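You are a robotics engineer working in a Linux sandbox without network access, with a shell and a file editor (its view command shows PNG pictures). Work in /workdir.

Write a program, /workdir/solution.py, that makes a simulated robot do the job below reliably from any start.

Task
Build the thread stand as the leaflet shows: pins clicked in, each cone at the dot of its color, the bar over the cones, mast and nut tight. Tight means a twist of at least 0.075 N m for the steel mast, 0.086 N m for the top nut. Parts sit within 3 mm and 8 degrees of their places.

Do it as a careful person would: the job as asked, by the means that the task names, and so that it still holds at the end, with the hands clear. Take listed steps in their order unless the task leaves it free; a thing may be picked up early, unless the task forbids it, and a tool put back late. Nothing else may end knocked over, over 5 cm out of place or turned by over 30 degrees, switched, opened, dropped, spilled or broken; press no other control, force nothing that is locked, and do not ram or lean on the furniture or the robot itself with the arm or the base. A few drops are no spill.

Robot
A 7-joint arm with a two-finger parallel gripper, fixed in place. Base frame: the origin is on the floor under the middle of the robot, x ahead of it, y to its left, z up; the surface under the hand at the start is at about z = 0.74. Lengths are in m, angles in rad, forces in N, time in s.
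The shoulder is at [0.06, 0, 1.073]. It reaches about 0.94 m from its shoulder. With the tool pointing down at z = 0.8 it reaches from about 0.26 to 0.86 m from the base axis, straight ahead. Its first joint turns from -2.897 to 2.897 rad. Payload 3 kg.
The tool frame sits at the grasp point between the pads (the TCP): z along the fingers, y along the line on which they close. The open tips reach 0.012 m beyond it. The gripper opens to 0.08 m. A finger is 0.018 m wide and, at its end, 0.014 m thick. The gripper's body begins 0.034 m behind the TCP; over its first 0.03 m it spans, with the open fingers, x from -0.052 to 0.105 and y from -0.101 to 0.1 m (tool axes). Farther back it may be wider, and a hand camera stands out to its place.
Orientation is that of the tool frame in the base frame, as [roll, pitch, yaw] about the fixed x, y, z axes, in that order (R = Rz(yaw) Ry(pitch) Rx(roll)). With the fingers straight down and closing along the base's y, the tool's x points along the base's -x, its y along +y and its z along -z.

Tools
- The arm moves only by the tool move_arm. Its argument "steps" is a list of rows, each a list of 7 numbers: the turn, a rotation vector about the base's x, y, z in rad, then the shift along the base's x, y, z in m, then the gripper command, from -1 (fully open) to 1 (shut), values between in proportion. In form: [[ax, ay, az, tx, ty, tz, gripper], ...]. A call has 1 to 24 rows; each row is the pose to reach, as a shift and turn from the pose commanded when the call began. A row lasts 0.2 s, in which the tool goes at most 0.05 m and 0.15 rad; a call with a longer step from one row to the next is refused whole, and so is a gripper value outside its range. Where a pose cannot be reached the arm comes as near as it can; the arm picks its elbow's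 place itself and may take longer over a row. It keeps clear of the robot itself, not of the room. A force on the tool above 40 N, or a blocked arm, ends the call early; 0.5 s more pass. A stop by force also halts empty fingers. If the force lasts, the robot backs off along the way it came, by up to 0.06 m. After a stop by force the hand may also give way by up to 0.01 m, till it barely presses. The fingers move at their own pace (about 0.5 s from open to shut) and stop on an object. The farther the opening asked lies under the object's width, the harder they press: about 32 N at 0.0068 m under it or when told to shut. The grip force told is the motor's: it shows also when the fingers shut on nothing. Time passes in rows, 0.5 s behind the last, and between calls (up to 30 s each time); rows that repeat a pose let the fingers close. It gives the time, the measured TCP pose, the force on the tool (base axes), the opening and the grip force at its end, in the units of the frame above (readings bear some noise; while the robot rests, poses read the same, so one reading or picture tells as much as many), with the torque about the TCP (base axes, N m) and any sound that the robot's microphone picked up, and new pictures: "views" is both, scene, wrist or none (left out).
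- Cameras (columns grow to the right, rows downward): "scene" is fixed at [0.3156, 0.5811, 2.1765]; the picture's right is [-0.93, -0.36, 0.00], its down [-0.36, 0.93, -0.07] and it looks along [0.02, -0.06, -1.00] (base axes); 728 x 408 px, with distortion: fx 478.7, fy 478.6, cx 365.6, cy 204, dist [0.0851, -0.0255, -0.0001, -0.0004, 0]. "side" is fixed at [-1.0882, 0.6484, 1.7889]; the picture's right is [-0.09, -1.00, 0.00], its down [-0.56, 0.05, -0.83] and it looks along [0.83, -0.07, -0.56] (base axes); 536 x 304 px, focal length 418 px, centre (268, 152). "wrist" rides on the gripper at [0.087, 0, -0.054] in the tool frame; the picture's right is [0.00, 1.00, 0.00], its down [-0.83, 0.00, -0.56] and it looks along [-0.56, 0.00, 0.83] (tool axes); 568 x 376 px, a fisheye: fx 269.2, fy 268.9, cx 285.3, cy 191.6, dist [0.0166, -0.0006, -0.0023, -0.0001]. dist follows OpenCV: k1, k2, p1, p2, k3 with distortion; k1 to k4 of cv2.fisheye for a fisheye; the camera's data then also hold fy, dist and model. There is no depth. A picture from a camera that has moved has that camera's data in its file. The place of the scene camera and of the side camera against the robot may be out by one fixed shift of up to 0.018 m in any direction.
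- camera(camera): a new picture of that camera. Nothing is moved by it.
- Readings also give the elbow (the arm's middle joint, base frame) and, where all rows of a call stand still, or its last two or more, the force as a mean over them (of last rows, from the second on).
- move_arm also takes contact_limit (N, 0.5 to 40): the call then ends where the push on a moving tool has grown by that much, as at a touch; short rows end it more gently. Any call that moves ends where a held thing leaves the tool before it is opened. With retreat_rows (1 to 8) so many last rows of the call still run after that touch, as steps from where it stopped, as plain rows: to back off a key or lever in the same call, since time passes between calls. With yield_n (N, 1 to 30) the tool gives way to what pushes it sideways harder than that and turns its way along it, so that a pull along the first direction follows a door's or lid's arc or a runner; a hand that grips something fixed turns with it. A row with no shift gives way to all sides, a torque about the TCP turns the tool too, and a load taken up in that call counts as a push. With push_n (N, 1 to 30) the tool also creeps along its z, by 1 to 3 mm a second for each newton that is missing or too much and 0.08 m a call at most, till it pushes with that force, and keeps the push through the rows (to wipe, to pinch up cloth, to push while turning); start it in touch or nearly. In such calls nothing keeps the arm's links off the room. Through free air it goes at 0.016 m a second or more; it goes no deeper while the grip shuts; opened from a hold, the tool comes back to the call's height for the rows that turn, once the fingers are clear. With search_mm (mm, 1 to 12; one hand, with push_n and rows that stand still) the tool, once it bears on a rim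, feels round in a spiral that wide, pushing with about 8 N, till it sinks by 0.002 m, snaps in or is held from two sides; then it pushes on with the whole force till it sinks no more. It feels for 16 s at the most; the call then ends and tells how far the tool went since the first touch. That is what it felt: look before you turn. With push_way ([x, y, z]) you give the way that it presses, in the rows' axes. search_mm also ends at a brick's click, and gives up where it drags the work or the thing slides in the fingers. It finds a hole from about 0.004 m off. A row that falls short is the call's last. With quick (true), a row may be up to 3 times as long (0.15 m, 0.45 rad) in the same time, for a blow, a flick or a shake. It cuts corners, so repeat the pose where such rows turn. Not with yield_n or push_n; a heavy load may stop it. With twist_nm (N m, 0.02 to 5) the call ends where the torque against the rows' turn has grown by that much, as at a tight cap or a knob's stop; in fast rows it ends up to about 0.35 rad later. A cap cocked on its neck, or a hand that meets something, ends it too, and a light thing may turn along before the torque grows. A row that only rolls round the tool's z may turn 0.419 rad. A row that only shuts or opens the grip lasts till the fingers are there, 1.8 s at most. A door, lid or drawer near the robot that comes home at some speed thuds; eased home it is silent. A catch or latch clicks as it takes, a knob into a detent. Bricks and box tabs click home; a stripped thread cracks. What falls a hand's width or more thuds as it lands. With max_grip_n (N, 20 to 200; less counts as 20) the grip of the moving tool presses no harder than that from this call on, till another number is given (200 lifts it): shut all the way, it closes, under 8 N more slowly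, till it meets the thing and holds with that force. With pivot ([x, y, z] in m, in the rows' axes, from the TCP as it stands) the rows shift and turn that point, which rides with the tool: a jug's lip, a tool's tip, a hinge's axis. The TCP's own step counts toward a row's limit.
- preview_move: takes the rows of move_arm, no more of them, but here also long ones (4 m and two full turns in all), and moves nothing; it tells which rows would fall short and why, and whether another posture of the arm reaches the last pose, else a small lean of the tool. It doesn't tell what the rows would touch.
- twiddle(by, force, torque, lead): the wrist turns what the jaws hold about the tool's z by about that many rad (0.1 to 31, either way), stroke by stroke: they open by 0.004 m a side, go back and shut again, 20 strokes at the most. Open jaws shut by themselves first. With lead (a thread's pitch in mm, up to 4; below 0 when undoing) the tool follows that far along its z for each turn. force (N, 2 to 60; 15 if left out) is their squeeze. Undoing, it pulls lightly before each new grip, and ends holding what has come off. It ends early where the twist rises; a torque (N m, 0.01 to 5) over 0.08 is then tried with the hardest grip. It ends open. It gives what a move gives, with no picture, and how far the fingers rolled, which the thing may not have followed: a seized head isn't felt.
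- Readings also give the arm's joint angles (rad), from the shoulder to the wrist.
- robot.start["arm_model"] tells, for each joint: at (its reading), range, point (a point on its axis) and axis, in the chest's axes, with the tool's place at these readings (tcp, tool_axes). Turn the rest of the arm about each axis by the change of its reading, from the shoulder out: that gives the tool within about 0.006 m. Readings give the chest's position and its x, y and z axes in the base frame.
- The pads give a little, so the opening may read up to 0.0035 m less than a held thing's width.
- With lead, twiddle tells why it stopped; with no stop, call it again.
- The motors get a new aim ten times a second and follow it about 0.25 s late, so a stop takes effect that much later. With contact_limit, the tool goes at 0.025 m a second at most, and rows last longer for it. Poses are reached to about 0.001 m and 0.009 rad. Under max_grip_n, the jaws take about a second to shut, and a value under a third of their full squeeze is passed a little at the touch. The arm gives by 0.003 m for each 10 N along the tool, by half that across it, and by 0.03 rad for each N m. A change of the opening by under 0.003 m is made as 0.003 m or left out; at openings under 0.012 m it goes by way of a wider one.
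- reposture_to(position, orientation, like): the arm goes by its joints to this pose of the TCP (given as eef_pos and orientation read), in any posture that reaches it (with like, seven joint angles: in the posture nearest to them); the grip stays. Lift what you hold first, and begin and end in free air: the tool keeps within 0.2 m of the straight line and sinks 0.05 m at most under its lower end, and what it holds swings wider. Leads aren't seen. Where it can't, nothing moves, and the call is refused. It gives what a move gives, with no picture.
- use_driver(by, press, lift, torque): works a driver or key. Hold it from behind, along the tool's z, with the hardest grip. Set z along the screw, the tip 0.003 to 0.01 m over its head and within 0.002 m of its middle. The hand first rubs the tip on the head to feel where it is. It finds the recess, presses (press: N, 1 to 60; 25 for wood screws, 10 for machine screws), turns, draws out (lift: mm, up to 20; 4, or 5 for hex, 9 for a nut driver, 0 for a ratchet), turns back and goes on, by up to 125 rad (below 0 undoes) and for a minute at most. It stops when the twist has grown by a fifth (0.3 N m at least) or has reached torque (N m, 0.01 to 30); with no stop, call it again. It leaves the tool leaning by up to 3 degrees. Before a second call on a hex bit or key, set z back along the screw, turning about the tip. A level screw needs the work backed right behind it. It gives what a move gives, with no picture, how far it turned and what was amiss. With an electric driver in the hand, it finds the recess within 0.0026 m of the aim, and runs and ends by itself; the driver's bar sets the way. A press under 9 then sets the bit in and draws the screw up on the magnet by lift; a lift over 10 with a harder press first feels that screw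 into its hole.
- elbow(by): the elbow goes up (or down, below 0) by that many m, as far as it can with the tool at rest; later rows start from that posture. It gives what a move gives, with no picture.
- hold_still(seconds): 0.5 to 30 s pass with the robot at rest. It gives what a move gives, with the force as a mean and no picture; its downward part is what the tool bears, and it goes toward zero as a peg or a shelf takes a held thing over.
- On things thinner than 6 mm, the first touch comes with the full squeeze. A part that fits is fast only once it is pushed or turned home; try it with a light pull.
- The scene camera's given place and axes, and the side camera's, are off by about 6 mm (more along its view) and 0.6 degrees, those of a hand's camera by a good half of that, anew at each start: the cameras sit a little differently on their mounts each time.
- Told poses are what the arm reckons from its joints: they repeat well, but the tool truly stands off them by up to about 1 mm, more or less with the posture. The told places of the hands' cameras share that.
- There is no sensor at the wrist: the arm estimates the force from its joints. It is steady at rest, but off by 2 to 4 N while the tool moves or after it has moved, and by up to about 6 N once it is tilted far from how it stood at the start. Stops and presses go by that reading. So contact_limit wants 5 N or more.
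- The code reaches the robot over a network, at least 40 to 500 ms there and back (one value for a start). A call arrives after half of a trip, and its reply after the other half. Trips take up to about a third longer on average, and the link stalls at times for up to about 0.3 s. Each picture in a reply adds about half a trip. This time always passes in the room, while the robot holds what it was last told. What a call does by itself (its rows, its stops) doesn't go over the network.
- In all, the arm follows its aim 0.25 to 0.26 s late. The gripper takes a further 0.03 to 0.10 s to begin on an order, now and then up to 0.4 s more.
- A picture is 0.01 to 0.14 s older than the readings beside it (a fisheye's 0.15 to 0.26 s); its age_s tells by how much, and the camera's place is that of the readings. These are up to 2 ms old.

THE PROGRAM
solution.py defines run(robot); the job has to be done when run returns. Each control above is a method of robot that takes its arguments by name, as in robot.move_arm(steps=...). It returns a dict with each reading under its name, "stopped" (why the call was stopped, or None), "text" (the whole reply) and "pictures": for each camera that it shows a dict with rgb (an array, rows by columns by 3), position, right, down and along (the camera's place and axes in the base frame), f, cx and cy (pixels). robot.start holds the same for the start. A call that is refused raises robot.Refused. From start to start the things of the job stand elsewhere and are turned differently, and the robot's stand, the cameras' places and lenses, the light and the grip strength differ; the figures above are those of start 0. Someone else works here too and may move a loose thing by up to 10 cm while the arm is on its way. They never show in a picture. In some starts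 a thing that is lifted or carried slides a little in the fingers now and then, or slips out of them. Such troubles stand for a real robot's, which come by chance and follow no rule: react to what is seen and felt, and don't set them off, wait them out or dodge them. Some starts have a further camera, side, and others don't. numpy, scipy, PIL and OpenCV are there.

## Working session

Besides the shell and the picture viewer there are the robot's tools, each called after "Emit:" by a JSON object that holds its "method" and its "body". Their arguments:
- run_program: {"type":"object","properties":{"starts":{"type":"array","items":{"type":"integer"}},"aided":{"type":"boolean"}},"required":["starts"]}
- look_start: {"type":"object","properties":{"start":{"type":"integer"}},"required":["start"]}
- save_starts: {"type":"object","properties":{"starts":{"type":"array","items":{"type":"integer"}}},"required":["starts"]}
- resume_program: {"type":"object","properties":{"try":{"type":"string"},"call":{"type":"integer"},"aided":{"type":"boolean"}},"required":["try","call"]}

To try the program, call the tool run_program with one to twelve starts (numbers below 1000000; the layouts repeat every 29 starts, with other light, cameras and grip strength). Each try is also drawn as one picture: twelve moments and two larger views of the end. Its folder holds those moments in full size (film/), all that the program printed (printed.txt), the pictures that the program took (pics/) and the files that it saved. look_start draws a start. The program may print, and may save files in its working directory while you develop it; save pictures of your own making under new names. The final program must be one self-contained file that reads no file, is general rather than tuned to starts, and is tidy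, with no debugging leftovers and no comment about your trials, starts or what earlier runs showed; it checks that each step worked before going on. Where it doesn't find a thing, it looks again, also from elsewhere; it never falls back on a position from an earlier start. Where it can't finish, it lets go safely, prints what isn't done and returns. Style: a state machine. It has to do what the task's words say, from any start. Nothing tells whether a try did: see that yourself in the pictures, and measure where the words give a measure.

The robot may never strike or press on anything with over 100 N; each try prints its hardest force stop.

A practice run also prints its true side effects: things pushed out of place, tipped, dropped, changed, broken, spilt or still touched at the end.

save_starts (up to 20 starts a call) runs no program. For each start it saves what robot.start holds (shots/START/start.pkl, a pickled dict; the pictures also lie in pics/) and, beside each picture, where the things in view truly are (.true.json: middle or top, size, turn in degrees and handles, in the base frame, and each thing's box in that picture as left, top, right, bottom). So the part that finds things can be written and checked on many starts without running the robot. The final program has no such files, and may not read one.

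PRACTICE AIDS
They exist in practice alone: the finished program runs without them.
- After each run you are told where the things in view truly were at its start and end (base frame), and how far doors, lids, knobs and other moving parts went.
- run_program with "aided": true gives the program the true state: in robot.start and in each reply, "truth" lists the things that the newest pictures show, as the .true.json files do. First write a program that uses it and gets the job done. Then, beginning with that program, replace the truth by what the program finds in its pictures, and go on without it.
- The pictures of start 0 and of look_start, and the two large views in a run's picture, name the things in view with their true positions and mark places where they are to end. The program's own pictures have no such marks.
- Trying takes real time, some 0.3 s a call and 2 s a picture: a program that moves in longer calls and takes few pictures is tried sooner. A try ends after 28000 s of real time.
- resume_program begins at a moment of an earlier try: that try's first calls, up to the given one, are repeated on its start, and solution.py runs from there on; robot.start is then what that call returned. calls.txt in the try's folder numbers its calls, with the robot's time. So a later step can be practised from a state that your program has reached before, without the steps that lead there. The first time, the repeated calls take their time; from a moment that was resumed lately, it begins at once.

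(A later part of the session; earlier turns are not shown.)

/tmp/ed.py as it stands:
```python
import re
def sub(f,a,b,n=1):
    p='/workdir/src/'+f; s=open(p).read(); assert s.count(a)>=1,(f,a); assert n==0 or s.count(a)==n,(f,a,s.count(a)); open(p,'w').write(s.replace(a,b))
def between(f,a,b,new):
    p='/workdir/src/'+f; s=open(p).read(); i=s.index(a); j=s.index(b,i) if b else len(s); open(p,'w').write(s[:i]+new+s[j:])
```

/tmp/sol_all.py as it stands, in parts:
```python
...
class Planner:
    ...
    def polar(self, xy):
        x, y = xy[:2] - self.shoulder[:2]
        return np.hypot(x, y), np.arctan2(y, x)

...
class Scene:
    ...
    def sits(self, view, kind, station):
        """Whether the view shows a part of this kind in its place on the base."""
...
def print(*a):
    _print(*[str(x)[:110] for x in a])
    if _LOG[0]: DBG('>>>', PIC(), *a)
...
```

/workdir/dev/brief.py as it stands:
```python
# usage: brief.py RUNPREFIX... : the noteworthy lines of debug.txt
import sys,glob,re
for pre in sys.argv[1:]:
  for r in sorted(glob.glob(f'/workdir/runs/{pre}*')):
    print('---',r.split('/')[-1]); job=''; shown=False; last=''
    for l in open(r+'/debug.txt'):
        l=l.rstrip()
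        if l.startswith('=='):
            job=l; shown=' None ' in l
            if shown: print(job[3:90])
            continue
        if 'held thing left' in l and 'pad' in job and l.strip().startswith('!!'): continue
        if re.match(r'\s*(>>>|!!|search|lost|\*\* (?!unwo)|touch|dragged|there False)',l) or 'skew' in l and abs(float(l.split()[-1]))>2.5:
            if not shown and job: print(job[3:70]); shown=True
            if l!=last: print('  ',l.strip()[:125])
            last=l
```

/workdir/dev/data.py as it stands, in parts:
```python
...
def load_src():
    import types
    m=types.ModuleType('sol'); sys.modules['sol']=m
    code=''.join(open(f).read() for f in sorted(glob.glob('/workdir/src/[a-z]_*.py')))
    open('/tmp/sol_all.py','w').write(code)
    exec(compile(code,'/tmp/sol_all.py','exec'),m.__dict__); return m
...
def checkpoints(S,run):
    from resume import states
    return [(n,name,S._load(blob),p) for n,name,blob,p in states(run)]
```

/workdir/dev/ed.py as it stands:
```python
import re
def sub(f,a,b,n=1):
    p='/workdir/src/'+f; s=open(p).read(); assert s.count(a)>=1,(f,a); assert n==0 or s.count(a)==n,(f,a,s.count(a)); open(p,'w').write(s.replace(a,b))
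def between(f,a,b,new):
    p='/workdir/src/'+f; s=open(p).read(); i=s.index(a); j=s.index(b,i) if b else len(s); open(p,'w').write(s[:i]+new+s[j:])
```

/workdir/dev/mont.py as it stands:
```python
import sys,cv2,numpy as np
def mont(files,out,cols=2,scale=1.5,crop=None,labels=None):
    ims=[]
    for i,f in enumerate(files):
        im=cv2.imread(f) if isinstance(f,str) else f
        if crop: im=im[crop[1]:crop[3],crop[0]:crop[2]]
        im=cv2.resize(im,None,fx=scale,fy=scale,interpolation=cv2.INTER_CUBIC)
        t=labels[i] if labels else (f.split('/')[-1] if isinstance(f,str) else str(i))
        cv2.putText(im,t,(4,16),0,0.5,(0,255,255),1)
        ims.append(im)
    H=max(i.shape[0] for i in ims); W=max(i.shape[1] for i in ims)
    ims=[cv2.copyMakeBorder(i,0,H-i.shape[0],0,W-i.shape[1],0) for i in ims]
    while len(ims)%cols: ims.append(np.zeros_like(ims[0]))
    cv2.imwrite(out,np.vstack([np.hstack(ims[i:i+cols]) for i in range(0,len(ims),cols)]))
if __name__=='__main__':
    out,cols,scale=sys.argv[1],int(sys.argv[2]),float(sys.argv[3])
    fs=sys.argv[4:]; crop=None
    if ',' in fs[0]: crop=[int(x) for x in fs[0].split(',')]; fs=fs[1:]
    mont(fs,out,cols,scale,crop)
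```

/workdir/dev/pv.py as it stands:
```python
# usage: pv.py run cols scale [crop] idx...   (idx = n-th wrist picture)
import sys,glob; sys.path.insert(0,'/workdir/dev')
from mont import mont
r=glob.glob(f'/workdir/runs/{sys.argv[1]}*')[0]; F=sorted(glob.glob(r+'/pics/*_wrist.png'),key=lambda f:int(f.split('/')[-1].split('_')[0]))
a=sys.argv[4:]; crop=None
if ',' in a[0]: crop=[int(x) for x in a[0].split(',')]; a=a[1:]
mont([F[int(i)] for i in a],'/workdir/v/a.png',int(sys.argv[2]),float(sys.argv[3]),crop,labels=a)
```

Emit:
{"method": "run_program", "body": {"starts": [0,9,2,11]}}

```text
start 0: the program ran to its end; ended at 412 s after 188 calls; force stops 0; side effects: none; picture: runs/024_start0/film.png
truly, at the start (base frame, m): thread stand base middle [0.347, 0.417, 0.754], turned -45.0 degrees; felt pad middle [-0.074, 0.639, 0.744], turned -48.0 degrees; cone holder middle [0.05, 0.542, 0.756], turned 140.0 degrees; yellow thread cone middle [0.559, 0.147, 0.796], turned 98.0 degrees; felt pad middle [0.181, 0.844, 0.744], turned 111.0 degrees; cone holder middle [0.204, 0.412, 0.756], turned 162.0 degrees; green thread cone middle [0.536, 0.288, 0.796], turned 7.0 degrees; felt pad middle [0.383, 0.526, 0.744], turned -90.0 degrees; cone holder middle [0.526, 0.39, 0.756], turned 87.0 degrees; red thread cone middle [0.434, 0.167, 0.796], turned -24.0 degrees; felt pad middle [0.114, 0.495, 0.744], turned 24.0 degrees; cone holder middle [0.384, 0.24, 0.756], turned 45.0 degrees; blue thread cone middle [0.707, 0.393, 0.796], turned 124.0 degrees; thread guide bar middle [0.197, 0.297, 0.745], turned 128.0 degrees; spool pin middle [0.218, 0.592, 0.788], turned -60.0 degrees; spool pin middle [0.197, 0.628, 0.788], turned -60.0 degrees
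truly, at the end (base frame, m): thread stand base middle [0.35, 0.418, 0.754], turned -46.0 degrees; felt pad middle [-0.074, 0.639, 0.744], turned -48.0 degrees; cone holder middle [0.05, 0.542, 0.756], turned 140.0 degrees; yellow thread cone middle [0.559, 0.147, 0.796], turned 98.0 degrees; felt pad middle [0.181, 0.844, 0.744], turned 111.0 degrees; cone holder middle [0.204, 0.412, 0.756], turned 162.0 degrees; green thread cone middle [0.536, 0.288, 0.796], turned 7.0 degrees; felt pad middle [0.383, 0.526, 0.744], turned -90.0 degrees; cone holder middle [0.526, 0.39, 0.756], turned 87.0 degrees; red thread cone middle [0.434, 0.167, 0.796], turned -24.0 degrees; felt pad middle [0.114, 0.495, 0.744], turned 24.0 degrees; cone holder middle [0.384, 0.24, 0.756], turned 45.0 degrees; blue thread cone middle [0.707, 0.393, 0.796], turned 124.0 degrees; thread guide bar middle [0.197, 0.297, 0.745], turned 128.0 degrees; spool pin middle [0.218, 0.592, 0.788], turned -60.0 degrees; spool pin middle [0.197, 0.628, 0.788], turned -60.0 degrees
pick: the fingers did not get round the pin
survey: stopped on the way (the arm fell short)
survey: stopped on the way (the arm fell short)
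survey: stopped on the way (the arm fell short)
survey: stopped on the way (the arm fell short)
survey: stopped on the way (the arm fell short)
survey: stopped on the way (the arm fell short)
survey: stopped on the way (the arm fell short)
finish: stopped on the way (the arm fell short)
Not done: 4 x pin, 4 x pad, 4 x holder, 4 x cone, 1 x bar, 1 x nut

start 9: the program ran to its end; ended at 1872 s after 655 calls; force stops 0; side effects: none; picture: runs/024_start9/film.png
truly, at the start (base frame, m): thread stand base middle [0.539, 0.34, 0.754], turned -49.0 degrees; felt pad middle [0.287, 0.288, 0.744], turned 82.0 degrees; cone holder middle [0.228, 0.54, 0.756], turned 94.0 degrees; yellow thread cone middle [0.757, 0.047, 0.796], turned -174.0 degrees; felt pad middle [0.161, 0.603, 0.744], turned -80.0 degrees; cone holder middle [0.671, 0.38, 0.756], turned -69.0 degrees; green thread cone middle [0.561, 0.09, 0.796], turned -47.0 degrees; felt pad middle [0.333, 0.459, 0.744], turned -38.0 degrees; cone holder middle [0.293, 0.404, 0.756], turned -58.0 degrees; red thread cone middle [0.632, 0.046, 0.796], turned -48.0 degrees; felt pad middle [0.231, 0.734, 0.744], turned -155.0 degrees; cone holder middle [0.744, 0.194, 0.756], turned -109.0 degrees; blue thread cone middle [0.753, 0.326, 0.796], turned 105.0 degrees; thread guide bar middle [0.46, 0.272, 0.745], turned -47.0 degrees; spool pin middle [0.421, 0.527, 0.788], turned -45.0 degrees; spool pin middle [0.391, 0.556, 0.788], turned -45.0 degrees
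truly, at the end (base frame, m): thread stand base middle [0.539, 0.339, 0.754], turned -48.0 degrees; felt pad middle [0.455, 0.433, 0.758], turned 95.0 degrees; cone holder middle [0.455, 0.433, 0.778], turned 115.0 degrees; yellow thread cone middle [0.455, 0.434, 0.818], turned -92.0 degrees; felt pad middle [0.575, 0.299, 0.758], turned -19.0 degrees; cone holder middle [0.575, 0.299, 0.778], turned -169.0 degrees; green thread cone middle [0.501, 0.382, 0.818], turned -75.0 degrees; felt pad middle [0.503, 0.38, 0.758], turned 103.0 degrees; cone holder middle [0.502, 0.381, 0.778], turned 12.0 degrees; red thread cone middle [0.575, 0.298, 0.818], turned -166.0 degrees; felt pad middle [0.622, 0.246, 0.758], turned -151.0 degrees; cone holder middle [0.622, 0.245, 0.778], turned -59.0 degrees; blue thread cone middle [0.622, 0.246, 0.818], turned 47.0 degrees; thread guide bar middle [0.539, 0.339, 0.964], turned -50.0 degrees; spool pin middle [0.622, 0.246, 0.787], turned -118.0 degrees; spool pin middle [0.456, 0.433, 0.787], turned -93.0 degrees
carry: the pad has slid in the fingers
carry: the pad has slid in the fingers
The stand is built.

start 2: the program ran to its end; ended at 1502 s after 519 calls; force stops 0; side effects: none; picture: runs/024_start2/film.png
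truly, at the start (base frame, m): thread stand base middle [0.547, 0.353, 0.754], turned -47.0 degrees; felt pad middle [0.243, 0.536, 0.744], turned -106.0 degrees; cone holder middle [0.558, 0.554, 0.756], turned -161.0 degrees; yellow thread cone middle [0.812, 0.039, 0.796], turned -148.0 degrees; felt pad middle [0.142, 0.591, 0.744], turned -143.0 degrees; cone holder middle [0.659, 0.39, 0.756], turned 114.0 degrees; green thread cone middle [0.72, 0.112, 0.796], turned -44.0 degrees; felt pad middle [0.284, 0.416, 0.744], turned 58.0 degrees; cone holder middle [0.35, 0.276, 0.756], turned 118.0 degrees; red thread cone middle [0.661, 0.061, 0.796], turned -32.0 degrees; felt pad middle [0.213, 0.706, 0.744], turned -158.0 degrees; cone holder middle [0.874, 0.271, 0.756], turned 75.0 degrees; blue thread cone middle [0.758, 0.196, 0.796], turned -95.0 degrees; thread guide bar middle [0.469, 0.272, 0.745], turned -50.0 degrees; spool pin middle [0.513, 0.632, 0.788], turned -37.0 degrees; spool pin middle [0.48, 0.658, 0.788], turned -37.0 degrees
truly, at the end (base frame, m): thread stand base middle [0.547, 0.353, 0.754], turned -47.0 degrees; felt pad middle [0.632, 0.261, 0.758], turned 104.0 degrees; cone holder middle [0.509, 0.393, 0.778], turned -159.0 degrees; yellow thread cone middle [0.461, 0.446, 0.818], turned -116.0 degrees; felt pad middle [0.462, 0.444, 0.758], turned -162.0 degrees; cone holder middle [0.659, 0.39, 0.756], turned 114.0 degrees; green thread cone middle [0.509, 0.393, 0.818], turned 18.0 degrees; felt pad middle [0.51, 0.393, 0.758], turned 129.0 degrees; cone holder middle [0.349, 0.346, 0.756], turned 118.0 degrees; red thread cone middle [0.584, 0.313, 0.818], turned -140.0 degrees; felt pad middle [0.584, 0.312, 0.758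], turned -168.0 degrees; cone holder middle [0.874, 0.271, 0.756], turned 75.0 degrees; blue thread cone middle [0.632, 0.262, 0.818], turned -122.0 degrees; thread guide bar middle [0.547, 0.353, 0.964], turned -49.0 degrees; spool pin middle [0.51, 0.393, 0.787], turned 93.0 degrees; spool pin middle [0.584, 0.312, 0.787], turned -86.0 degrees
pick: the holder is no longer where it was
The stand is built.

start 11: the program ran to its end; ended at 1733 s after 597 calls; force stops 0; side effects: none; picture: runs/024_start11/film.png
truly, at the start (base frame, m): thread stand base middle [0.558, 0.408, 0.754], turned -47.0 degrees; felt pad middle [0.195, 0.49, 0.744], turned -52.0 degrees; cone holder middle [0.548, 0.696, 0.756], turned -13.0 degrees; yellow thread cone middle [0.79, 0.116, 0.796], turned 69.0 degrees; felt pad middle [0.206, 0.658, 0.744], turned -27.0 degrees; cone holder middle [0.329, 0.444, 0.756], turned 136.0 degrees; green thread cone middle [0.71, 0.243, 0.796], turned -46.0 degrees; felt pad middle [0.465, 0.776, 0.744], turned 102.0 degrees; cone holder middle [0.595, 0.229, 0.756], turned -121.0 degrees; red thread cone middle [0.655, 0.145, 0.796], turned -84.0 degrees; felt pad middle [0.324, 0.559, 0.744], turned -50.0 degrees; cone holder middle [0.532, 0.58, 0.756], turned -103.0 degrees; blue thread cone middle [0.792, 0.283, 0.796], turned -94.0 degrees; thread guide bar middle [0.442, 0.305, 0.745], turned -44.0 degrees; spool pin middle [0.418, 0.604, 0.788], turned -42.0 degrees; spool pin middle [0.387, 0.632, 0.788], turned -42.0 degrees
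truly, at the end (base frame, m): thread stand base middle [0.558, 0.408, 0.754], turned -47.0 degrees; felt pad middle [0.52, 0.448, 0.758], turned 10.0 degrees; cone holder middle [0.643, 0.317, 0.778], turned -87.0 degrees; yellow thread cone middle [0.473, 0.499, 0.818], turned 92.0 degrees; felt pad middle [0.644, 0.317, 0.758], turned -94.0 degrees; cone holder middle [0.329, 0.444, 0.756], turned 136.0 degrees; green thread cone middle [0.52, 0.448, 0.818], turned -34.0 degrees; felt pad middle [0.596, 0.368, 0.758], turned 128.0 degrees; cone holder middle [0.596, 0.368, 0.778], turned -27.0 degrees; red thread cone middle [0.596, 0.369, 0.818], turned 179.0 degrees; felt pad middle [0.473, 0.499, 0.758], turned -8.0 degrees; cone holder middle [0.52, 0.448, 0.778], turned -141.0 degrees; blue thread cone middle [0.644, 0.316, 0.818], turned 9.0 degrees; thread guide bar middle [0.558, 0.408, 0.964], turned -46.0 degrees; spool pin middle [0.643, 0.316, 0.787], turned -131.0 degrees; spool pin middle [0.473, 0.499, 0.787], turned -86.0 degrees
pick: the holder is no longer where it was
The stand is built.
```

```bash
cd /workdir; python3 dev/brief.py 024
```

```text
--- 024_start0
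pin -0.055 from [0.22 0.59] r 0.61 tilt -30 merit 0.72 rel -135 -> 
   !! 60 move_arm out of reach [2.862, -0.368, -1.543, 2.208, -0.159, 0.504, -3.643]
   ** short c60/p31 [  1.18   6.1  -84.29] [0.   0.   0.24] 21 time_s: 288.4 eef_pos: [0.2164, 0.5863, 1.0801] orientation: [3.1
   ** unwind [ 2.86 -0.37 -1.54  2.21 -0.16  0.5  -3.64]
   ** steer 1 c66/p32 [-1.4, 1.2, 0.7] stopped in row 2: the arm was blocked (hand on something outside); the commanded pose is 
   ** steer 2 c68/p32 [-1.4, -0.4, 0.3] stopped in row 2: the arm was blocked (hand on something outside); the commanded pose is
   ** steer 2 c69/p32 [-2.2, -1.3, -0.1] stopped in row 2: the arm was blocked (hand on something outside); the commanded pose i
   >>> c69/p32 pick: the fingers did not get round the pin
   ** unwind [ 0.08  1.19  1.12  2.07 -1.32  0.49 -3.31]
   !! 73 move_arm out of reach [0.208, 1.723, 2.114, 1.881, -1.304, 1.745, -3.644]
   ** short c73/p32 [-142.15  -92.73    0.4 ] [ 0.11 -0.26  1.79] 21 time_s: 322.9 eef_pos: [0.1602, 0.5738, 1.1196] orientation
   ** unwind [ 0.21  1.72  2.11  1.88 -1.3   1.75 -3.64]
   !! 77 move_arm out of reach [0.209, 1.719, 2.112, 1.883, -1.3, 1.747, -3.646]
   ** short c77/p32 [-164.26 -117.51    0.  ] [ 0.21 -0.3   2.19] 21 time_s: 326.0 eef_pos: [0.1572, 0.5727, 1.1201] orientation
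   ** unwind [ 0.21  1.72  2.11  1.88 -1.3   1.75 -3.65]
   !! 81 move_arm out of reach [0.211, 1.719, 2.112, 1.888, -1.295, 1.747, -3.648]
   ** short c81/p32 [-161.46 -116.41    0.  ] [ 0.22 -0.3   2.18] 21 time_s: 329.1 eef_pos: [0.1544, 0.5716, 1.1201] orientation
   ** unwind [ 0.21  1.72  2.11  1.89 -1.29  1.75 -3.65]
   >>> c84/p32 survey: stopped on the way (the arm fell short)
   ** unwind [ 0.21  1.72  2.11  1.89 -1.29  1.75 -3.65]
   !! 88 move_arm out of reach [0.215, 1.712, 2.112, 1.887, -1.288, 1.751, -3.646]
   ** short c88/p32 [-158.06 -115.11   -1.5 ] [ 0.22 -0.29  2.17] 21 time_s: 334.6 eef_pos: [0.151, 0.5703, 1.1216] orientation:
   ** unwind [ 0.21  1.71  2.11  1.89 -1.29  1.75 -3.65]
   !! 92 move_arm out of reach [0.213, 1.714, 2.11, 1.894, -1.286, 1.749, -3.649]
   ** short c92/p32 [-155.96 -114.11   -0.2 ] [ 0.22 -0.29  2.16] 21 time_s: 337.7 eef_pos: [0.1489, 0.5693, 1.1203] orientation
   ** unwind [ 0.21  1.71  2.11  1.89 -1.29  1.75 -3.65]
   !! 96 move_arm out of reach [0.22, 1.726, 2.119, 1.899, -1.295, 1.758, -3.639]
   ** short c96/p32 [-152.56 -113.01   -0.2 ] [ 0.22 -0.29  2.16] 21 time_s: 340.8 eef_pos: [0.1455, 0.5682, 1.1205] orientation
   ** unwind [ 0.22  1.73  2.12  1.9  -1.29  1.76 -3.64]
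   >>> c99/p32 survey: stopped on the way (the arm fell short)
   ** unwind [ 0.21  1.71  2.11  1.9  -1.28  1.75 -3.64]
   !! 103 move_arm out of reach [0.22, 1.724, 2.117, 1.902, -1.29, 1.758, -3.643]
   ** short c103/p32 [-150.36 -112.41   -0.1 ] [ 0.22 -0.29  2.15] 21 time_s: 346.3 eef_pos: [0.1433, 0.5676, 1.1207] orientatio
   ** unwind [ 0.22  1.72  2.12  1.9  -1.29  1.76 -3.64]
   !! 107 move_arm out of reach [0.222, 1.723, 2.117, 1.906, -1.286, 1.758, -3.646]
   ** short c107/p32 [-147.96 -111.11    0.1 ] [ 0.22 -0.29  2.15] 21 time_s: 349.4 eef_pos: [0.1409, 0.5663, 1.1206] orientatio
   ** unwind [ 0.22  1.72  2.12  1.91 -1.29  1.76 -3.65]
   !! 111 move_arm out of reach [0.222, 1.723, 2.115, 1.913, -1.285, 1.754, -3.639]
   ** short c111/p32 [-145.06 -110.11   -0.1 ] [ 0.22 -0.29  2.15] 21 time_s: 352.5 eef_pos: [0.138, 0.5653, 1.1207] orientation
   ** unwind [ 0.22  1.72  2.12  1.91 -1.28  1.75 -3.64]
   >>> c114/p32 survey: stopped on the way (the arm fell short)
   ** unwind [ 0.21  1.71  2.1   1.91 -1.27  1.74 -3.64]
   !! 118 move_arm out of reach [0.223, 1.724, 2.117, 1.915, -1.283, 1.756, -3.643]
   ** short c118/p32 [-142.46 -109.21   -0.1 ] [ 0.22 -0.29  2.14] 21 time_s: 357.9 eef_pos: [0.1354, 0.5644, 1.1209] orientatio
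   ** unwind [ 0.22  1.72  2.12  1.92 -1.28  1.76 -3.64]
   !! 122 move_arm out of reach [0.225, 1.723, 2.117, 1.916, -1.278, 1.758, -3.646]
   ** short c122/p32 [-139.96 -108.01   -0.1 ] [ 0.22 -0.28  2.13] 21 time_s: 361.0 eef_pos: [0.1329, 0.5632, 1.121] orientation
   ** unwind [ 0.23  1.72  2.12  1.92 -1.28  1.76 -3.65]
   !! 126 move_arm out of reach [0.225, 1.721, 2.117, 1.922, -1.276, 1.754, -3.639]
   ** short c126/p32 [-137.26 -106.91   -1.3 ] [ 0.22 -0.28  2.13] 21 time_s: 364.1 eef_pos: [0.1302, 0.5621, 1.1221] orientatio
   ** unwind [ 0.23  1.72  2.12  1.92 -1.28  1.75 -3.64]
   >>> c129/p32 survey: stopped on the way (the arm fell short)
   ** unwind [ 0.23  1.72  2.12  1.92 -1.28  1.75 -3.64]
   !! 133 move_arm out of reach [0.232, 1.714, 2.117, 1.92, -1.265, 1.763, -3.643]
   ** short c133/p32 [-133.16 -105.31   -1.  ] [ 0.22 -0.27  2.12] 21 time_s: 369.7 eef_pos: [0.1261, 0.5605, 1.123] orientation
   ** unwind [ 0.23  1.71  2.12  1.92 -1.26  1.76 -3.64]
   !! 137 move_arm out of reach [0.241, 1.724, 2.124, 1.92, -1.269, 1.773, -3.644]
   ** short c137/p32 [-130.86 -104.61   -3.2 ] [ 0.23 -0.27  2.11] 21 time_s: 372.8 eef_pos: [0.1238, 0.5598, 1.1232] orientatio
   ** unwind [ 0.24  1.72  2.12  1.92 -1.27  1.77 -3.64]
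   !! 141 move_arm out of reach [0.239, 1.723, 2.124, 1.925, -1.269, 1.772, -3.641]
   ** short c141/p32 [-129.46 -103.81   -3.3 ] [ 0.23 -0.27  2.11] 21 time_s: 376.0 eef_pos: [0.1224, 0.559, 1.1233] orientation
   ** unwind [ 0.24  1.72  2.12  1.93 -1.27  1.77 -3.64]
   >>> c144/p32 survey: stopped on the way (the arm fell short)
   ** unwind [ 0.24  1.72  2.12  1.93 -1.27  1.77 -3.64]
   !! 148 move_arm out of reach [0.241, 1.723, 2.124, 1.925, -1.265, 1.772, -3.646]
   ** short c148/p32 [-127.76 -103.11   -3.2 ] [ 0.23 -0.27  2.1 ] 21 time_s: 381.4 eef_pos: [0.1207, 0.5583, 1.1232] orientatio
   ** unwind [ 0.24  1.72  2.12  1.93 -1.26  1.77 -3.65]
   !! 152 move_arm out of reach [0.241, 1.723, 2.124, 1.929, -1.265, 1.77, -3.643]
   ** short c152/p32 [-126.36 -102.41   -3.1 ] [ 0.23 -0.27  2.1 ] 21 time_s: 384.5 eef_pos: [0.1193, 0.5576, 1.1231] orientatio
   ** unwind [ 0.24  1.72  2.12  1.93 -1.26  1.77 -3.64]
   !! 156 move_arm out of reach [0.243, 1.723, 2.122, 1.93, -1.262, 1.772, -3.646]
   ** short c156/p32 [-123.96 -101.61   -3.2 ] [ 0.23 -0.27  2.09] 21 time_s: 387.6 eef_pos: [0.1169, 0.5568, 1.1232] orientatio
   ** unwind [ 0.24  1.72  2.12  1.93 -1.26  1.77 -3.65]
   >>> c159/p32 survey: stopped on the way (the arm fell short)
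   ** unwind [ 0.24  1.72  2.12  1.93 -1.26  1.77 -3.65]
   !! 163 move_arm out of reach [0.243, 1.723, 2.122, 1.934, -1.262, 1.77, -3.643]
   ** short c163/p32 [-122.56 -101.31   -3.2 ] [ 0.23 -0.27  2.09] 21 time_s: 393.0 eef_pos: [0.1155, 0.5565, 1.1232] orientatio
   ** unwind [ 0.24  1.72  2.12  1.93 -1.26  1.77 -3.64]
   !! 167 move_arm out of reach [0.244, 1.721, 2.122, 1.937, -1.258, 1.77, -3.646]
   ** short c167/p32 [-120.06 -100.21   -3.4 ] [ 0.23 -0.26  2.08] 21 time_s: 396.1 eef_pos: [0.113, 0.5554, 1.1234] orientation
   ** unwind [ 0.24  1.72  2.12  1.94 -1.26  1.77 -3.65]
   !! 171 move_arm out of reach [0.244, 1.721, 2.122, 1.939, -1.257, 1.768, -3.643]
   ** short c171/p32 [-118.66  -99.61   -3.4 ] [ 0.23 -0.26  2.08] 21 time_s: 399.2 eef_pos: [0.1116, 0.5548, 1.1234] orientatio
   ** unwind [ 0.24  1.72  2.12  1.94 -1.26  1.77 -3.64]
   >>> c174/p32 survey: stopped on the way (the arm fell short)
   !! 177 move_arm out of reach [0.244, 1.721, 2.122, 1.943, -1.257, 1.768, -3.641]
   ** short c177/p32 [ -8.31 -96.4   -3.3 ] [ 0.19 -0.28  1.85] 21 time_s: 403.8 eef_pos: [0.1109, 0.5545, 1.1233] orientation: 
   ** unwind [ 0.24  1.72  2.12  1.94 -1.26  1.77 -3.64]
   !! 181 move_arm out of reach [0.243, 1.723, 2.122, 1.946, -1.253, 1.77, -3.646]
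   ** short c181/p32 [ -6.81 -94.7   -3.3 ] [ 0.19 -0.28  1.84] 21 time_s: 406.9 eef_pos: [0.1094, 0.5528, 1.1233] orientation: 
   ** unwind [ 0.24  1.72  2.12  1.95 -1.25  1.77 -3.65]
   !! 185 move_arm out of reach [0.243, 1.721, 2.122, 1.948, -1.253, 1.768, -3.644]
   ** short c185/p32 [ -5.91 -94.4   -3.4 ] [ 0.19 -0.28  1.84] 21 time_s: 410.0 eef_pos: [0.1085, 0.5525, 1.1234] orientation: 
   ** unwind [ 0.24  1.72  2.12  1.95 -1.25  1.77 -3.64]
   >>> c188/p32 finish: stopped on the way (the arm fell short)
   >>> c188/p32 Not done: 4 x pin, 4 x pad, 4 x holder, 4 x cone, 1 x bar, 1 x nut
--- 024_start11
pin 0.055 from [0.36 0.66] r 0.72 tilt -30 merit 0.74 rel 74 -> -21
   ** short c78/p36 [ 1.13  1.12 11.9 ] [ 0. -0.  0.] 21 time_s: 316.2 eef_pos: [0.2144, 0.6581, 1.0381] orientation: [3.14, -0.
   ** unwind [ 1.11  0.7   0.55  1.21 -0.72  1.7  -0.78]
   search [-1.71 -0.27 -5.68] stopped in row 4: it sank and bears again, or is held from two sides; the commanded pose is now th
pin -0.125 from [0.39 0.63] r 0.71 tilt 0 merit 0.94 rel 67 -> 33
   ** short c135/p52 [ 1.04  0.93 12.  ] [0. 0. 0.] 19 time_s: 436.6 eef_pos: [0.4559, 0.3718, 1.038] orientation: [-3.14, 0.0, 
   ** unwind [ 1.13  0.02 -0.37  2.13  0.01  0.99 -0.7 ]
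pad -0.055 from [0.2  0.49] r 0.51 tilt -8 merit 0.72 rel 35 -> 129
   ** short c165/p62 [ 1.35  1.35 12.1 ] [ 0.    0.   -0.01] 20 time_s: 509.1 eef_pos: [0.1866, 0.5054, 1.0379] orientation: [-3
   ** unwind [ 0.99  0.02  0.37  2.11 -0.1   1.13 -0.53]
pad None from [0.47 0.77] r 0.87 tilt -40 merit -0.75 rel 148 -> 147 [0.43 0.74]
   touch [ 0.42 -0.13 -0.28] [1.0, -0.9, 1.1] stopped in row 8: the force on the tool changed by as much as was asked; the comma
   dragged [ 0.34 -0.21 -3.18] None [-0.7, 1.2, -0.4] c249/p89
   ** unwind [ 1.03  1.13  0.12  1.16 -1.15  0.48 -1.66]
pad None from [0.46 0.77] r 0.86 tilt -30 merit 0.47 rel 167 -> 121 [0.29 0.6 ]
   !! 306 move_arm out of reach [2.861, -1.098, -1.634, 0.963, -1.145, 1.791, 0.389]
   ** short c306/p122 [-54.87 121.06  -1.  ] [ 0.  -0.   0.2] 10 time_s: 878.1 eef_pos: [0.7483, 0.2418, 1.121] orientation: [-3
   ** unwind [ 2.86 -1.1  -1.63  0.96 -1.15  1.79  0.39]
holder -0.125 from [0.55 0.69] r 0.85 tilt -30 merit 0.65 rel 165 -
   there False c392/p156
   >>> c392/p156 pick: the holder is no longer where it was
   ** unwind [ 0.89  1.19  0.11  1.05 -0.52  0.42 -2.51]
nut 0.0 from [0.58 0.12] r 0.53 tilt -4 merit 0.86 rel 17 -> 24
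   >>> c597/p228 The stand is built.
--- 024_start2
pin -0.055 from [0.51 0.63] r 0.78 tilt -16 merit 0.70 rel -104 -> 
   ** short c83/p37 [ 1.96  1.72 12.9 ] [ 0. -0.  0.] 19 time_s: 318.9 eef_pos: [0.4903, 0.2657, 1.0371] orientation: [3.14, -0.
   ** unwind [ 0.61 -0.09 -0.06  2.26 -0.01  0.97 -0.88]
pin -0.125 from [0.45 0.68] r 0.78 tilt 8 merit 0.84 rel 49 -> 45
   ** short c114/p48 [ 2.44  1.22 11.8 ] [ 0. -0.  0.] 13 time_s: 393.4 eef_pos: [0.5247, 0.6244, 1.0382] orientation: [3.14, 0.
   ** unwind [ 0.78  0.8   0.21  0.99 -0.04  1.29 -0.98]
   ** short c141/p55 [ 2.63  2.35 13.6 ] [ 0.  0. -0.] 20 time_s: 441.8 eef_pos: [0.5014, 0.3832, 1.0364] orientation: [-3.14, 0
   ** unwind [ 0.81  0.14 -0.09  1.98  0.01  1.02 -0.21]
pin 0.125 from [0.41 0.71] r 0.79 tilt 8 merit 0.90 rel 16 -> -22
   ** short c170/p64 [ 3.68  0.84 14.8 ] [ 0.01 -0.01 -0.  ] 19 time_s: 501.1 eef_pos: [0.5001, 0.2557, 1.0352] orientation: [-3
   ** unwind [ 0.66 -0.07 -0.13  2.24 -0.01  0.98  0.5 ]
holder -0.125 from [0.35 0.28] r 0.40 tilt -12 merit 0.91 rel 46 ->
   there False c302/p109
   >>> c302/p109 pick: the holder is no longer where it was
   ** unwind [ 0.43  0.27  0.32  2.58 -0.52  0.5  -0.35]
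bar None from [0.47 0.27] r 0.49 tilt -8 merit -0.63 rel -4 -> -1 [0.46 0.24]
   touch [0.25 0.21 0.06] [0.1, -0.7, 4.2] stopped in row 7: the force on the tool changed by as much as was asked; the commande
   dragged [ 0.55  1.81 -0.14] None [1.3, 3.2, 2.8] c433/p163
   ** unwind [ 0.4   0.38  0.13  2.4  -0.1   0.5   0.09]
nut 0.0 from [0.55 0.11] r 0.50 tilt -4 merit 0.88 rel 28 -> 27
   >>> c519/p197 The stand is built.
--- 024_start9
pin -0.055 from [0.33 0.62] r 0.67 tilt -30 merit 0.75 rel 64 -> 31
   ** short c79/p37 [ 2.43  3.29 11.6 ] [ 0.01 -0.   -0.  ] 19 time_s: 317.4 eef_pos: [0.4585, 0.2566, 1.0384] orientation: [-3.
   ** unwind [ 0.7  -0.18 -0.12  2.36 -0.03  0.97 -0.65]
pin 0.055 from [0.36 0.59] r 0.66 tilt -30 merit 0.74 rel 67 -> -19
   ** short c108/p46 [ 2.8  0.6 11.7] [ 0.   -0.01 -0.  ] 19 time_s: 382.7 eef_pos: [0.4469, 0.2733, 1.0383] orientation: [3.141
   ** unwind [ 0.55 -0.18  0.07  2.36  0.02  0.97  0.4 ]
pin -0.125 from [0.39 0.56] r 0.65 tilt 0 merit 0.94 rel 71 -> 34
   ** short c138/p55 [ 2.92  3.42 12.9 ] [ 0. -0. -0.] 19 time_s: 446.1 eef_pos: [0.4342, 0.3033, 1.0371] orientation: [3.138, -
   ** unwind [ 0.67 -0.15  0.02  2.34  0.    0.96 -0.75]
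pin 0.125 from [0.42 0.53] r 0.64 tilt 8 merit 0.90 rel 14 -> -22
   ** short c167/p64 [ 3.47  0.63 12.3 ] [ 0.   -0.01  0.  ] 19 time_s: 504.6 eef_pos: [0.4906, 0.2429, 1.0377] orientation: [-3
   ** unwind [ 0.57 -0.12 -0.06  2.29 -0.    0.98  0.49]
pad 0.125 from [0.23 0.73] r 0.75 tilt 8 merit 0.81 rel -87 -> -32
   >>> c261/p97 carry: the pad has slid in the fingers
pad 0.125 from [0.23 0.73] r 0.75 tilt 8 merit 0.82 rel -87 -> -32
   >>> c311/p123 carry: the pad has slid in the fingers
bar None from [0.46 0.27] r 0.48 tilt -8 merit -0.94 rel -14 -> -19 [0.39 0.27]
   touch [-0.08  0.01  0.46] [0.0, -1.9, 0.4] stopped in row 7: the force on the tool changed by as much as was asked; the comma
   dragged [1.02 0.81 0.26] None [2.5, -1.2, 3.6] c569/p219
   ** unwind [ 0.8   0.3  -0.1   2.53  0.18  0.44  0.18]
nut 0.0 from [0.47 0.05] r 0.42 tilt -8 merit 0.77 rel 3 -> 26
   >>> c655/p253 The stand is built.
```

```bash
cd /workdir
sed -i 's/if l!=last: print(.  .,l.strip()\[:125\])/n=n+1 if job==lastjob else 0; lastjob=job\n            if n<9 or "built" in l or "Not done" in l: print("  ",l.strip()[:115])/; s/last=..$/lastjob=None; n=0/' dev/brief.py; python3 dev/brief.py 024_start9 | head -3
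cat > /tmp/t7.py <<'E'
import sys; sys.path.insert(0,'/workdir/dev')
from data import *
S=load_src()
for run,lo,hi in (('024_start0',20,72),('024_start11',245,330),('024_start9',60,110)):
    print(run)
    for n,name,b,p in checkpoints(S,run):
        if lo<=n<=hi: a=b.arm; print(' ',n,name,a.joints,a.position,'aim-pos',(a.aim-a.position)*1e3,'az %.2f'%b.planner.polar(a.position)[1])
E
python3 /tmp/t7.py; sed -n '/^== pin/,/>>>/p' runs/024_start0/debug.txt | head -14 | cut -c1-200; grep -B2 -A3 "felt" runs/024_start9/debug.txt | grep -E "felt|arrive"; grep -A6 "== pad None" runs/024_start11/debug.txt | head -8 | cut -c1-120
```

```text
--- 024_start9
pin -0.055 from [0.33 0.62] r 0.67 tilt -30 merit 0.75 rel 64 -> 31
   ** short c79/p37 [ 2.43  3.29 11.6 ] [ 0.01 -0.   -0.  ] 19 time_s: 317.4 eef_pos: [0.4585, 0.2566, 1.0384] orienta
024_start0
  23 CHOOSE [ 1.77 -0.03 -0.79  2.18 -0.03  0.98 -2.98] [0.36 0.44 1.04] aim-pos [ 0.42 -0.44 -0.1 ] az 0.97
  23 INSPECT [ 1.77 -0.03 -0.79  2.18 -0.03  0.98 -2.98] [0.36 0.44 1.04] aim-pos [ 0.42 -0.44 -0.1 ] az 0.97
  27 PICK [ 1.66  0.92 -0.59  0.83  0.46  1.5  -0.69] [0.2  0.76 1.05] aim-pos [ 0.15 -0.04  0.3 ] az 1.38
  35 CARRY [ 1.83  0.81 -0.53  1.21  0.4   1.23 -0.61] [0.13 0.75 0.98] aim-pos [ 0.52 -0.1  -0.05] az 1.48
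  39 FIT [ 1.42 -0.02 -0.45  2.31 -0.01  0.86 -0.33] [0.35 0.42 0.99] aim-pos [ 0.27 -0.36  0.1 ] az 0.97
  46 TIGHTEN [ 1.4   0.04 -0.43  2.35  0.02  0.75 -0.35] [0.35 0.42 0.96] aim-pos [0. 0. 0.] az 0.97
  52 VERIFY [ 0.49 -0.07  0.48  2.3   0.04  0.9  -0.4 ] [0.35 0.42 1.01] aim-pos [-0.2  0.1 -0.3] az 0.97
  53 CHOOSE [ 0.5  -0.49  0.33  2.59  0.18  1.02 -0.64] [0.32 0.29 1.05] aim-pos [-0.26  0.21 -0.1 ] az 0.85
  53 INSPECT [ 0.5  -0.49  0.33  2.59  0.18  1.02 -0.64] [0.32 0.29 1.05] aim-pos [-0.26  0.21 -0.1 ] az 0.85
  57 PICK [ 0.8  -0.34  0.39  2.55  0.84  0.75  1.64] [0.19 0.45 1.05] aim-pos [-0.16  0.21 -0.3 ] az 1.28
  69 RECOVER [ 0.08  1.19  1.12  2.07 -1.32  0.49 -3.31] [0.21 0.59 0.83] aim-pos [0. 0. 0.] az 1.32
  72 SURVEY [-0.16  1.02  1.74  2.02 -0.87  0.96 -3.43] [0.21 0.59 1.12] aim-pos [0. 0. 0.] az 1.32
024_start11
  250 RECOVER [ 1.03  1.13  0.12  1.16 -1.15  0.48 -1.66] [0.43 0.74 0.79] aim-pos [0.39 0.19 0.7 ] az 1.11
  254 SURVEY [ 1.24  0.64 -0.12  1.23 -0.48  0.75 -2.24] [0.43 0.74 1.12] aim-pos [0. 0. 0.] az 1.11
  272 CHOOSE [ 1.93  0.65 -0.28  1.02  0.17  1.5  -0.07] [-0.08  0.72  1.12] aim-pos [ 0.45 -0.31  0.2 ] az 1.76
  272 INSPECT [ 1.93  0.65 -0.28  1.02  0.17  1.5  -0.07] [-0.08  0.72  1.12] aim-pos [ 0.45 -0.31  0.2 ] az 1.76
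  276 PICK [ 1.4   0.82 -0.33  1.51  0.19  0.34 -2.94] [0.42 0.72 0.91] aim-pos [0.2  0.18 0.4 ] az 1.11
  284 SET_DOWN [ 1.25  1.29 -0.27  0.92  0.18  0.45 -2.92] [0.46 0.77 0.79] aim-pos [ 0.14 -0.31  0.35] az 1.09
  295 SURVEY [ 2.5   0.41 -1.33  1.89 -0.07  0.89 -2.04] [0.29 0.6  1.12] aim-pos [-0.6  0.1  0.2] az 1.21
  316 CHOOSE [ 1.48  0.67  0.47  1.02 -0.29  1.51  0.12] [-0.08  0.72  1.12] aim-pos [-0.15 -0.51 -0.4 ] az 1.76
  316 INSPECT [ 1.48  0.67  0.47  1.02 -0.29  1.51  0.12] [-0.08  0.72  1.12] aim-pos [-0.15 -0.51 -0.4 ] az 1.76
  319 PICK [ 1.13  0.66  0.06  1.88 -0.42  0.49  1.18] [0.31 0.61 0.81] aim-pos [0.28 0.03 0.1 ] az 1.18
  327 CARRY [ 1.16  0.66  0.06  1.94 -0.44  0.45  1.24] [0.29 0.6  0.79] aim-pos [0.04 0.11 0.55] az 1.21
024_start9
  65 CARRY [ 1.18  0.82  0.11  1.38 -0.53  1.3  -0.76] [0.34 0.62 0.86] aim-pos [-0.32  0.45  0.35] az 1.15
  69 FIT [ 0.83  0.64 -0.06  1.66 -0.2   1.31 -0.38] [0.5  0.38 0.86] aim-pos [0.24 0.31 0.  ] az 0.71
  78 VERIFY [ 0.84  0.72 -0.08  1.64 -0.19  1.25 -0.36] [0.5  0.38 0.82] aim-pos [0. 0. 0.] az 0.71
  83 CHOOSE [ 0.56 -0.18  0.01  2.33  0.01  0.99 -0.67] [0.46 0.26 1.05] aim-pos [ 0.43 -0.11 -0.1 ] az 0.58
  83 INSPECT [ 0.56 -0.18  0.01  2.33  0.01  0.99 -0.67] [0.46 0.26 1.05] aim-pos [ 0.43 -0.11 -0.1 ] az 0.58
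  86 PICK [ 1.17  0.89  0.3   0.81 -0.64  1.81 -0.91] [0.33 0.66 1.05] aim-pos [ 0.18 -0.02  0.3 ] az 1.18
  94 CARRY [ 0.99  0.78  0.29  1.48 -0.68  1.28 -0.71] [0.36 0.59 0.86] aim-pos [ 0.17 -0.48 -0.05] az 1.09
  98 FIT [ 0.48  0.7  -0.01  1.55  0.15  1.39  0.22] [0.57 0.3  0.86] aim-pos [ 0.66 -0.73 -0.2 ] az 0.53
  107 VERIFY [ 0.48  0.78 -0.    1.54  0.14  1.33  0.22] [0.58 0.3  0.82] aim-pos [0. 0. 0.] az 0.53
== pin -0.055 from [0.22 0.59] r 0.61 tilt -30 merit 0.72 rel -135 -> 13 
  rod 0.59
  seen [-0.65  0.35]
   !! 60 move_arm out of reach [2.862, -0.368, -1.543, 2.208, -0.159, 0.504, -3.643]
   ** short c60/p31 [  1.18   6.1  -84.29] [0.   0.   0.24] 21 time_s: 288.4 eef_pos: [0.2164, 0.5863, 1.0801] orientation: [3.138, -0.522, 1.86] ft_force: [-1.8, -0.8, 0.2] moment: [0.05, -0.15, 0.08
   ** unwind [ 2.86 -0.37 -1.54  2.21 -0.16  0.5  -3.64]
   ** unwound [-0.23  0.92  1.75  2.09 -0.92  0.86 -3.14]
  there True c64/p32
   ** steer 1 c66/p32 [-1.4, 1.2, 0.7] stopped in row 2: the arm was blocked (hand on something outside); the commanded pose is n
   ** steer 2 c68/p32 [-1.4, -0.4, 0.3] stopped in row 2: the arm was blocked (hand on something outside); the commanded pose is n
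   ** steer 2 c69/p32 [-2.2, -1.3, -0.1] stopped in row 2: the arm was blocked (hand on something outside); the commanded pose is n
  at [-5.28  1.8   6.3 ] swivel -69
>>> c69/p32 pick: the fingers did not get round the pin
  arrive c185/p71 0.0487
  felt [236 329] [235 329]
  arrive c209/p79 0.048
  felt [237 258] [235 259]
  arrive c234/p88 0.0471
  felt [233 330] [233 329]
  arrive c259/p96 0.049
  felt [241 269] [235 265]
  arrive c309/p122 0.0484
  felt [248 273] [236 266]
  arrive c362/p150 0.049
  felt [240 268] [236 265]
== pad None from [0.47 0.77] r 0.87 tilt -40 merit -0.75 rel 148 -> 147 [0.43 0.74]
  redness 0.7476 7
  touch [ 0.42 -0.13 -0.28] [1.0, -0.9, 1.1] stopped in row 8: the force on the tool changed by as much as was asked; th
  press [ 0.52 -0.13 -0.68] [1.5, -0.4, 3.1]
  dragged [ 0.34 -0.21 -3.18] None [-0.7, 1.2, -0.4] c249/p89
   ** unwind [ 1.03  1.13  0.12  1.16 -1.15  0.48 -1.66]
   ** unwound [ 1.24  0.64 -0.12  1.23 -0.48  0.75 -2.24]
--
```

```bash
cd /workdir; cat > /tmp/t7.py <<'E'
import sys; sys.path.insert(0,'/workdir/dev')
from data import *
S=load_src(); np.set_printoptions(precision=4)
for run,lo,hi in (('024_start9',69,83),('023_start17',68,80)):
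    for n,name,b,p in checkpoints(S,run):
        if lo<=n<=hi and name!='INSPECT': a=b.arm; print(' ',n,name,a.position,'aim-pos',(a.aim-a.position)*1e3,a.width,a.reply['ft_force'],a.reply['text'][-150:].replace('\n',' ') if name=='VERIFY' else '')
E
python3 /tmp/t7.py; sed -n '74,80p' runs/024_start9/calls.txt;  python3 dev/pv.py 024_start9 4 0.9 130,150,440,376 94 95 96 97 120 121 122 123
```

```text
  69 FIT [0.5016 0.3801 0.8605] aim-pos [0.2424 0.3092 0.    ] 0.009 [-0.7, -0.1, -0.1] 
  78 VERIFY [0.5041 0.3838 0.8187] aim-pos [0. 0. 0.] 0.0257 [-0.2, -1.6, -0.7]  turn about the tool's z of: [2.967, -3.665] chest position: [0.0001, -0.0001, 1.0727] chest axes: [[1.0, 0.0, 0.0], [0.0, 1.0, 0.0], [0.0, 0.0, 1.0]]
  83 CHOOSE [0.4605 0.26   1.0501] aim-pos [ 0.4314 -0.1116 -0.1   ] 0.0257 [0.2, 0.3, 0.8] 
  68 FIT [0.3955 0.4221 0.8607] aim-pos [-0.3457  0.2987 -0.2   ] 0.0087 [-1.3, 0.6, -2.7] 
  77 VERIFY [0.3958 0.4235 0.8206] aim-pos [0. 0. 0.] 0.026 [0.2, 0.4, -1.0]  turn about the tool's z of: [2.967, -3.84] chest position: [-0.0001, -0.0001, 1.0731] chest axes: [[1.0, 0.0, 0.0], [0.0, 1.0, 0.0], [0.0, 0.0, 1.0]]
  78 CHOOSE [0.3549 0.2988 1.039 ] aim-pos [ 1.0399  1.9864 11.    ] 0.026 [0.2, 1.3, -1.4] 
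74 305.6 s move_arm
75 307.3 s move_arm
76 308.4 s move_arm
77 310.6 s move_arm
78 312.8 s move_arm
79 317.4 s move_arm
80 321.2 s move_arm
```

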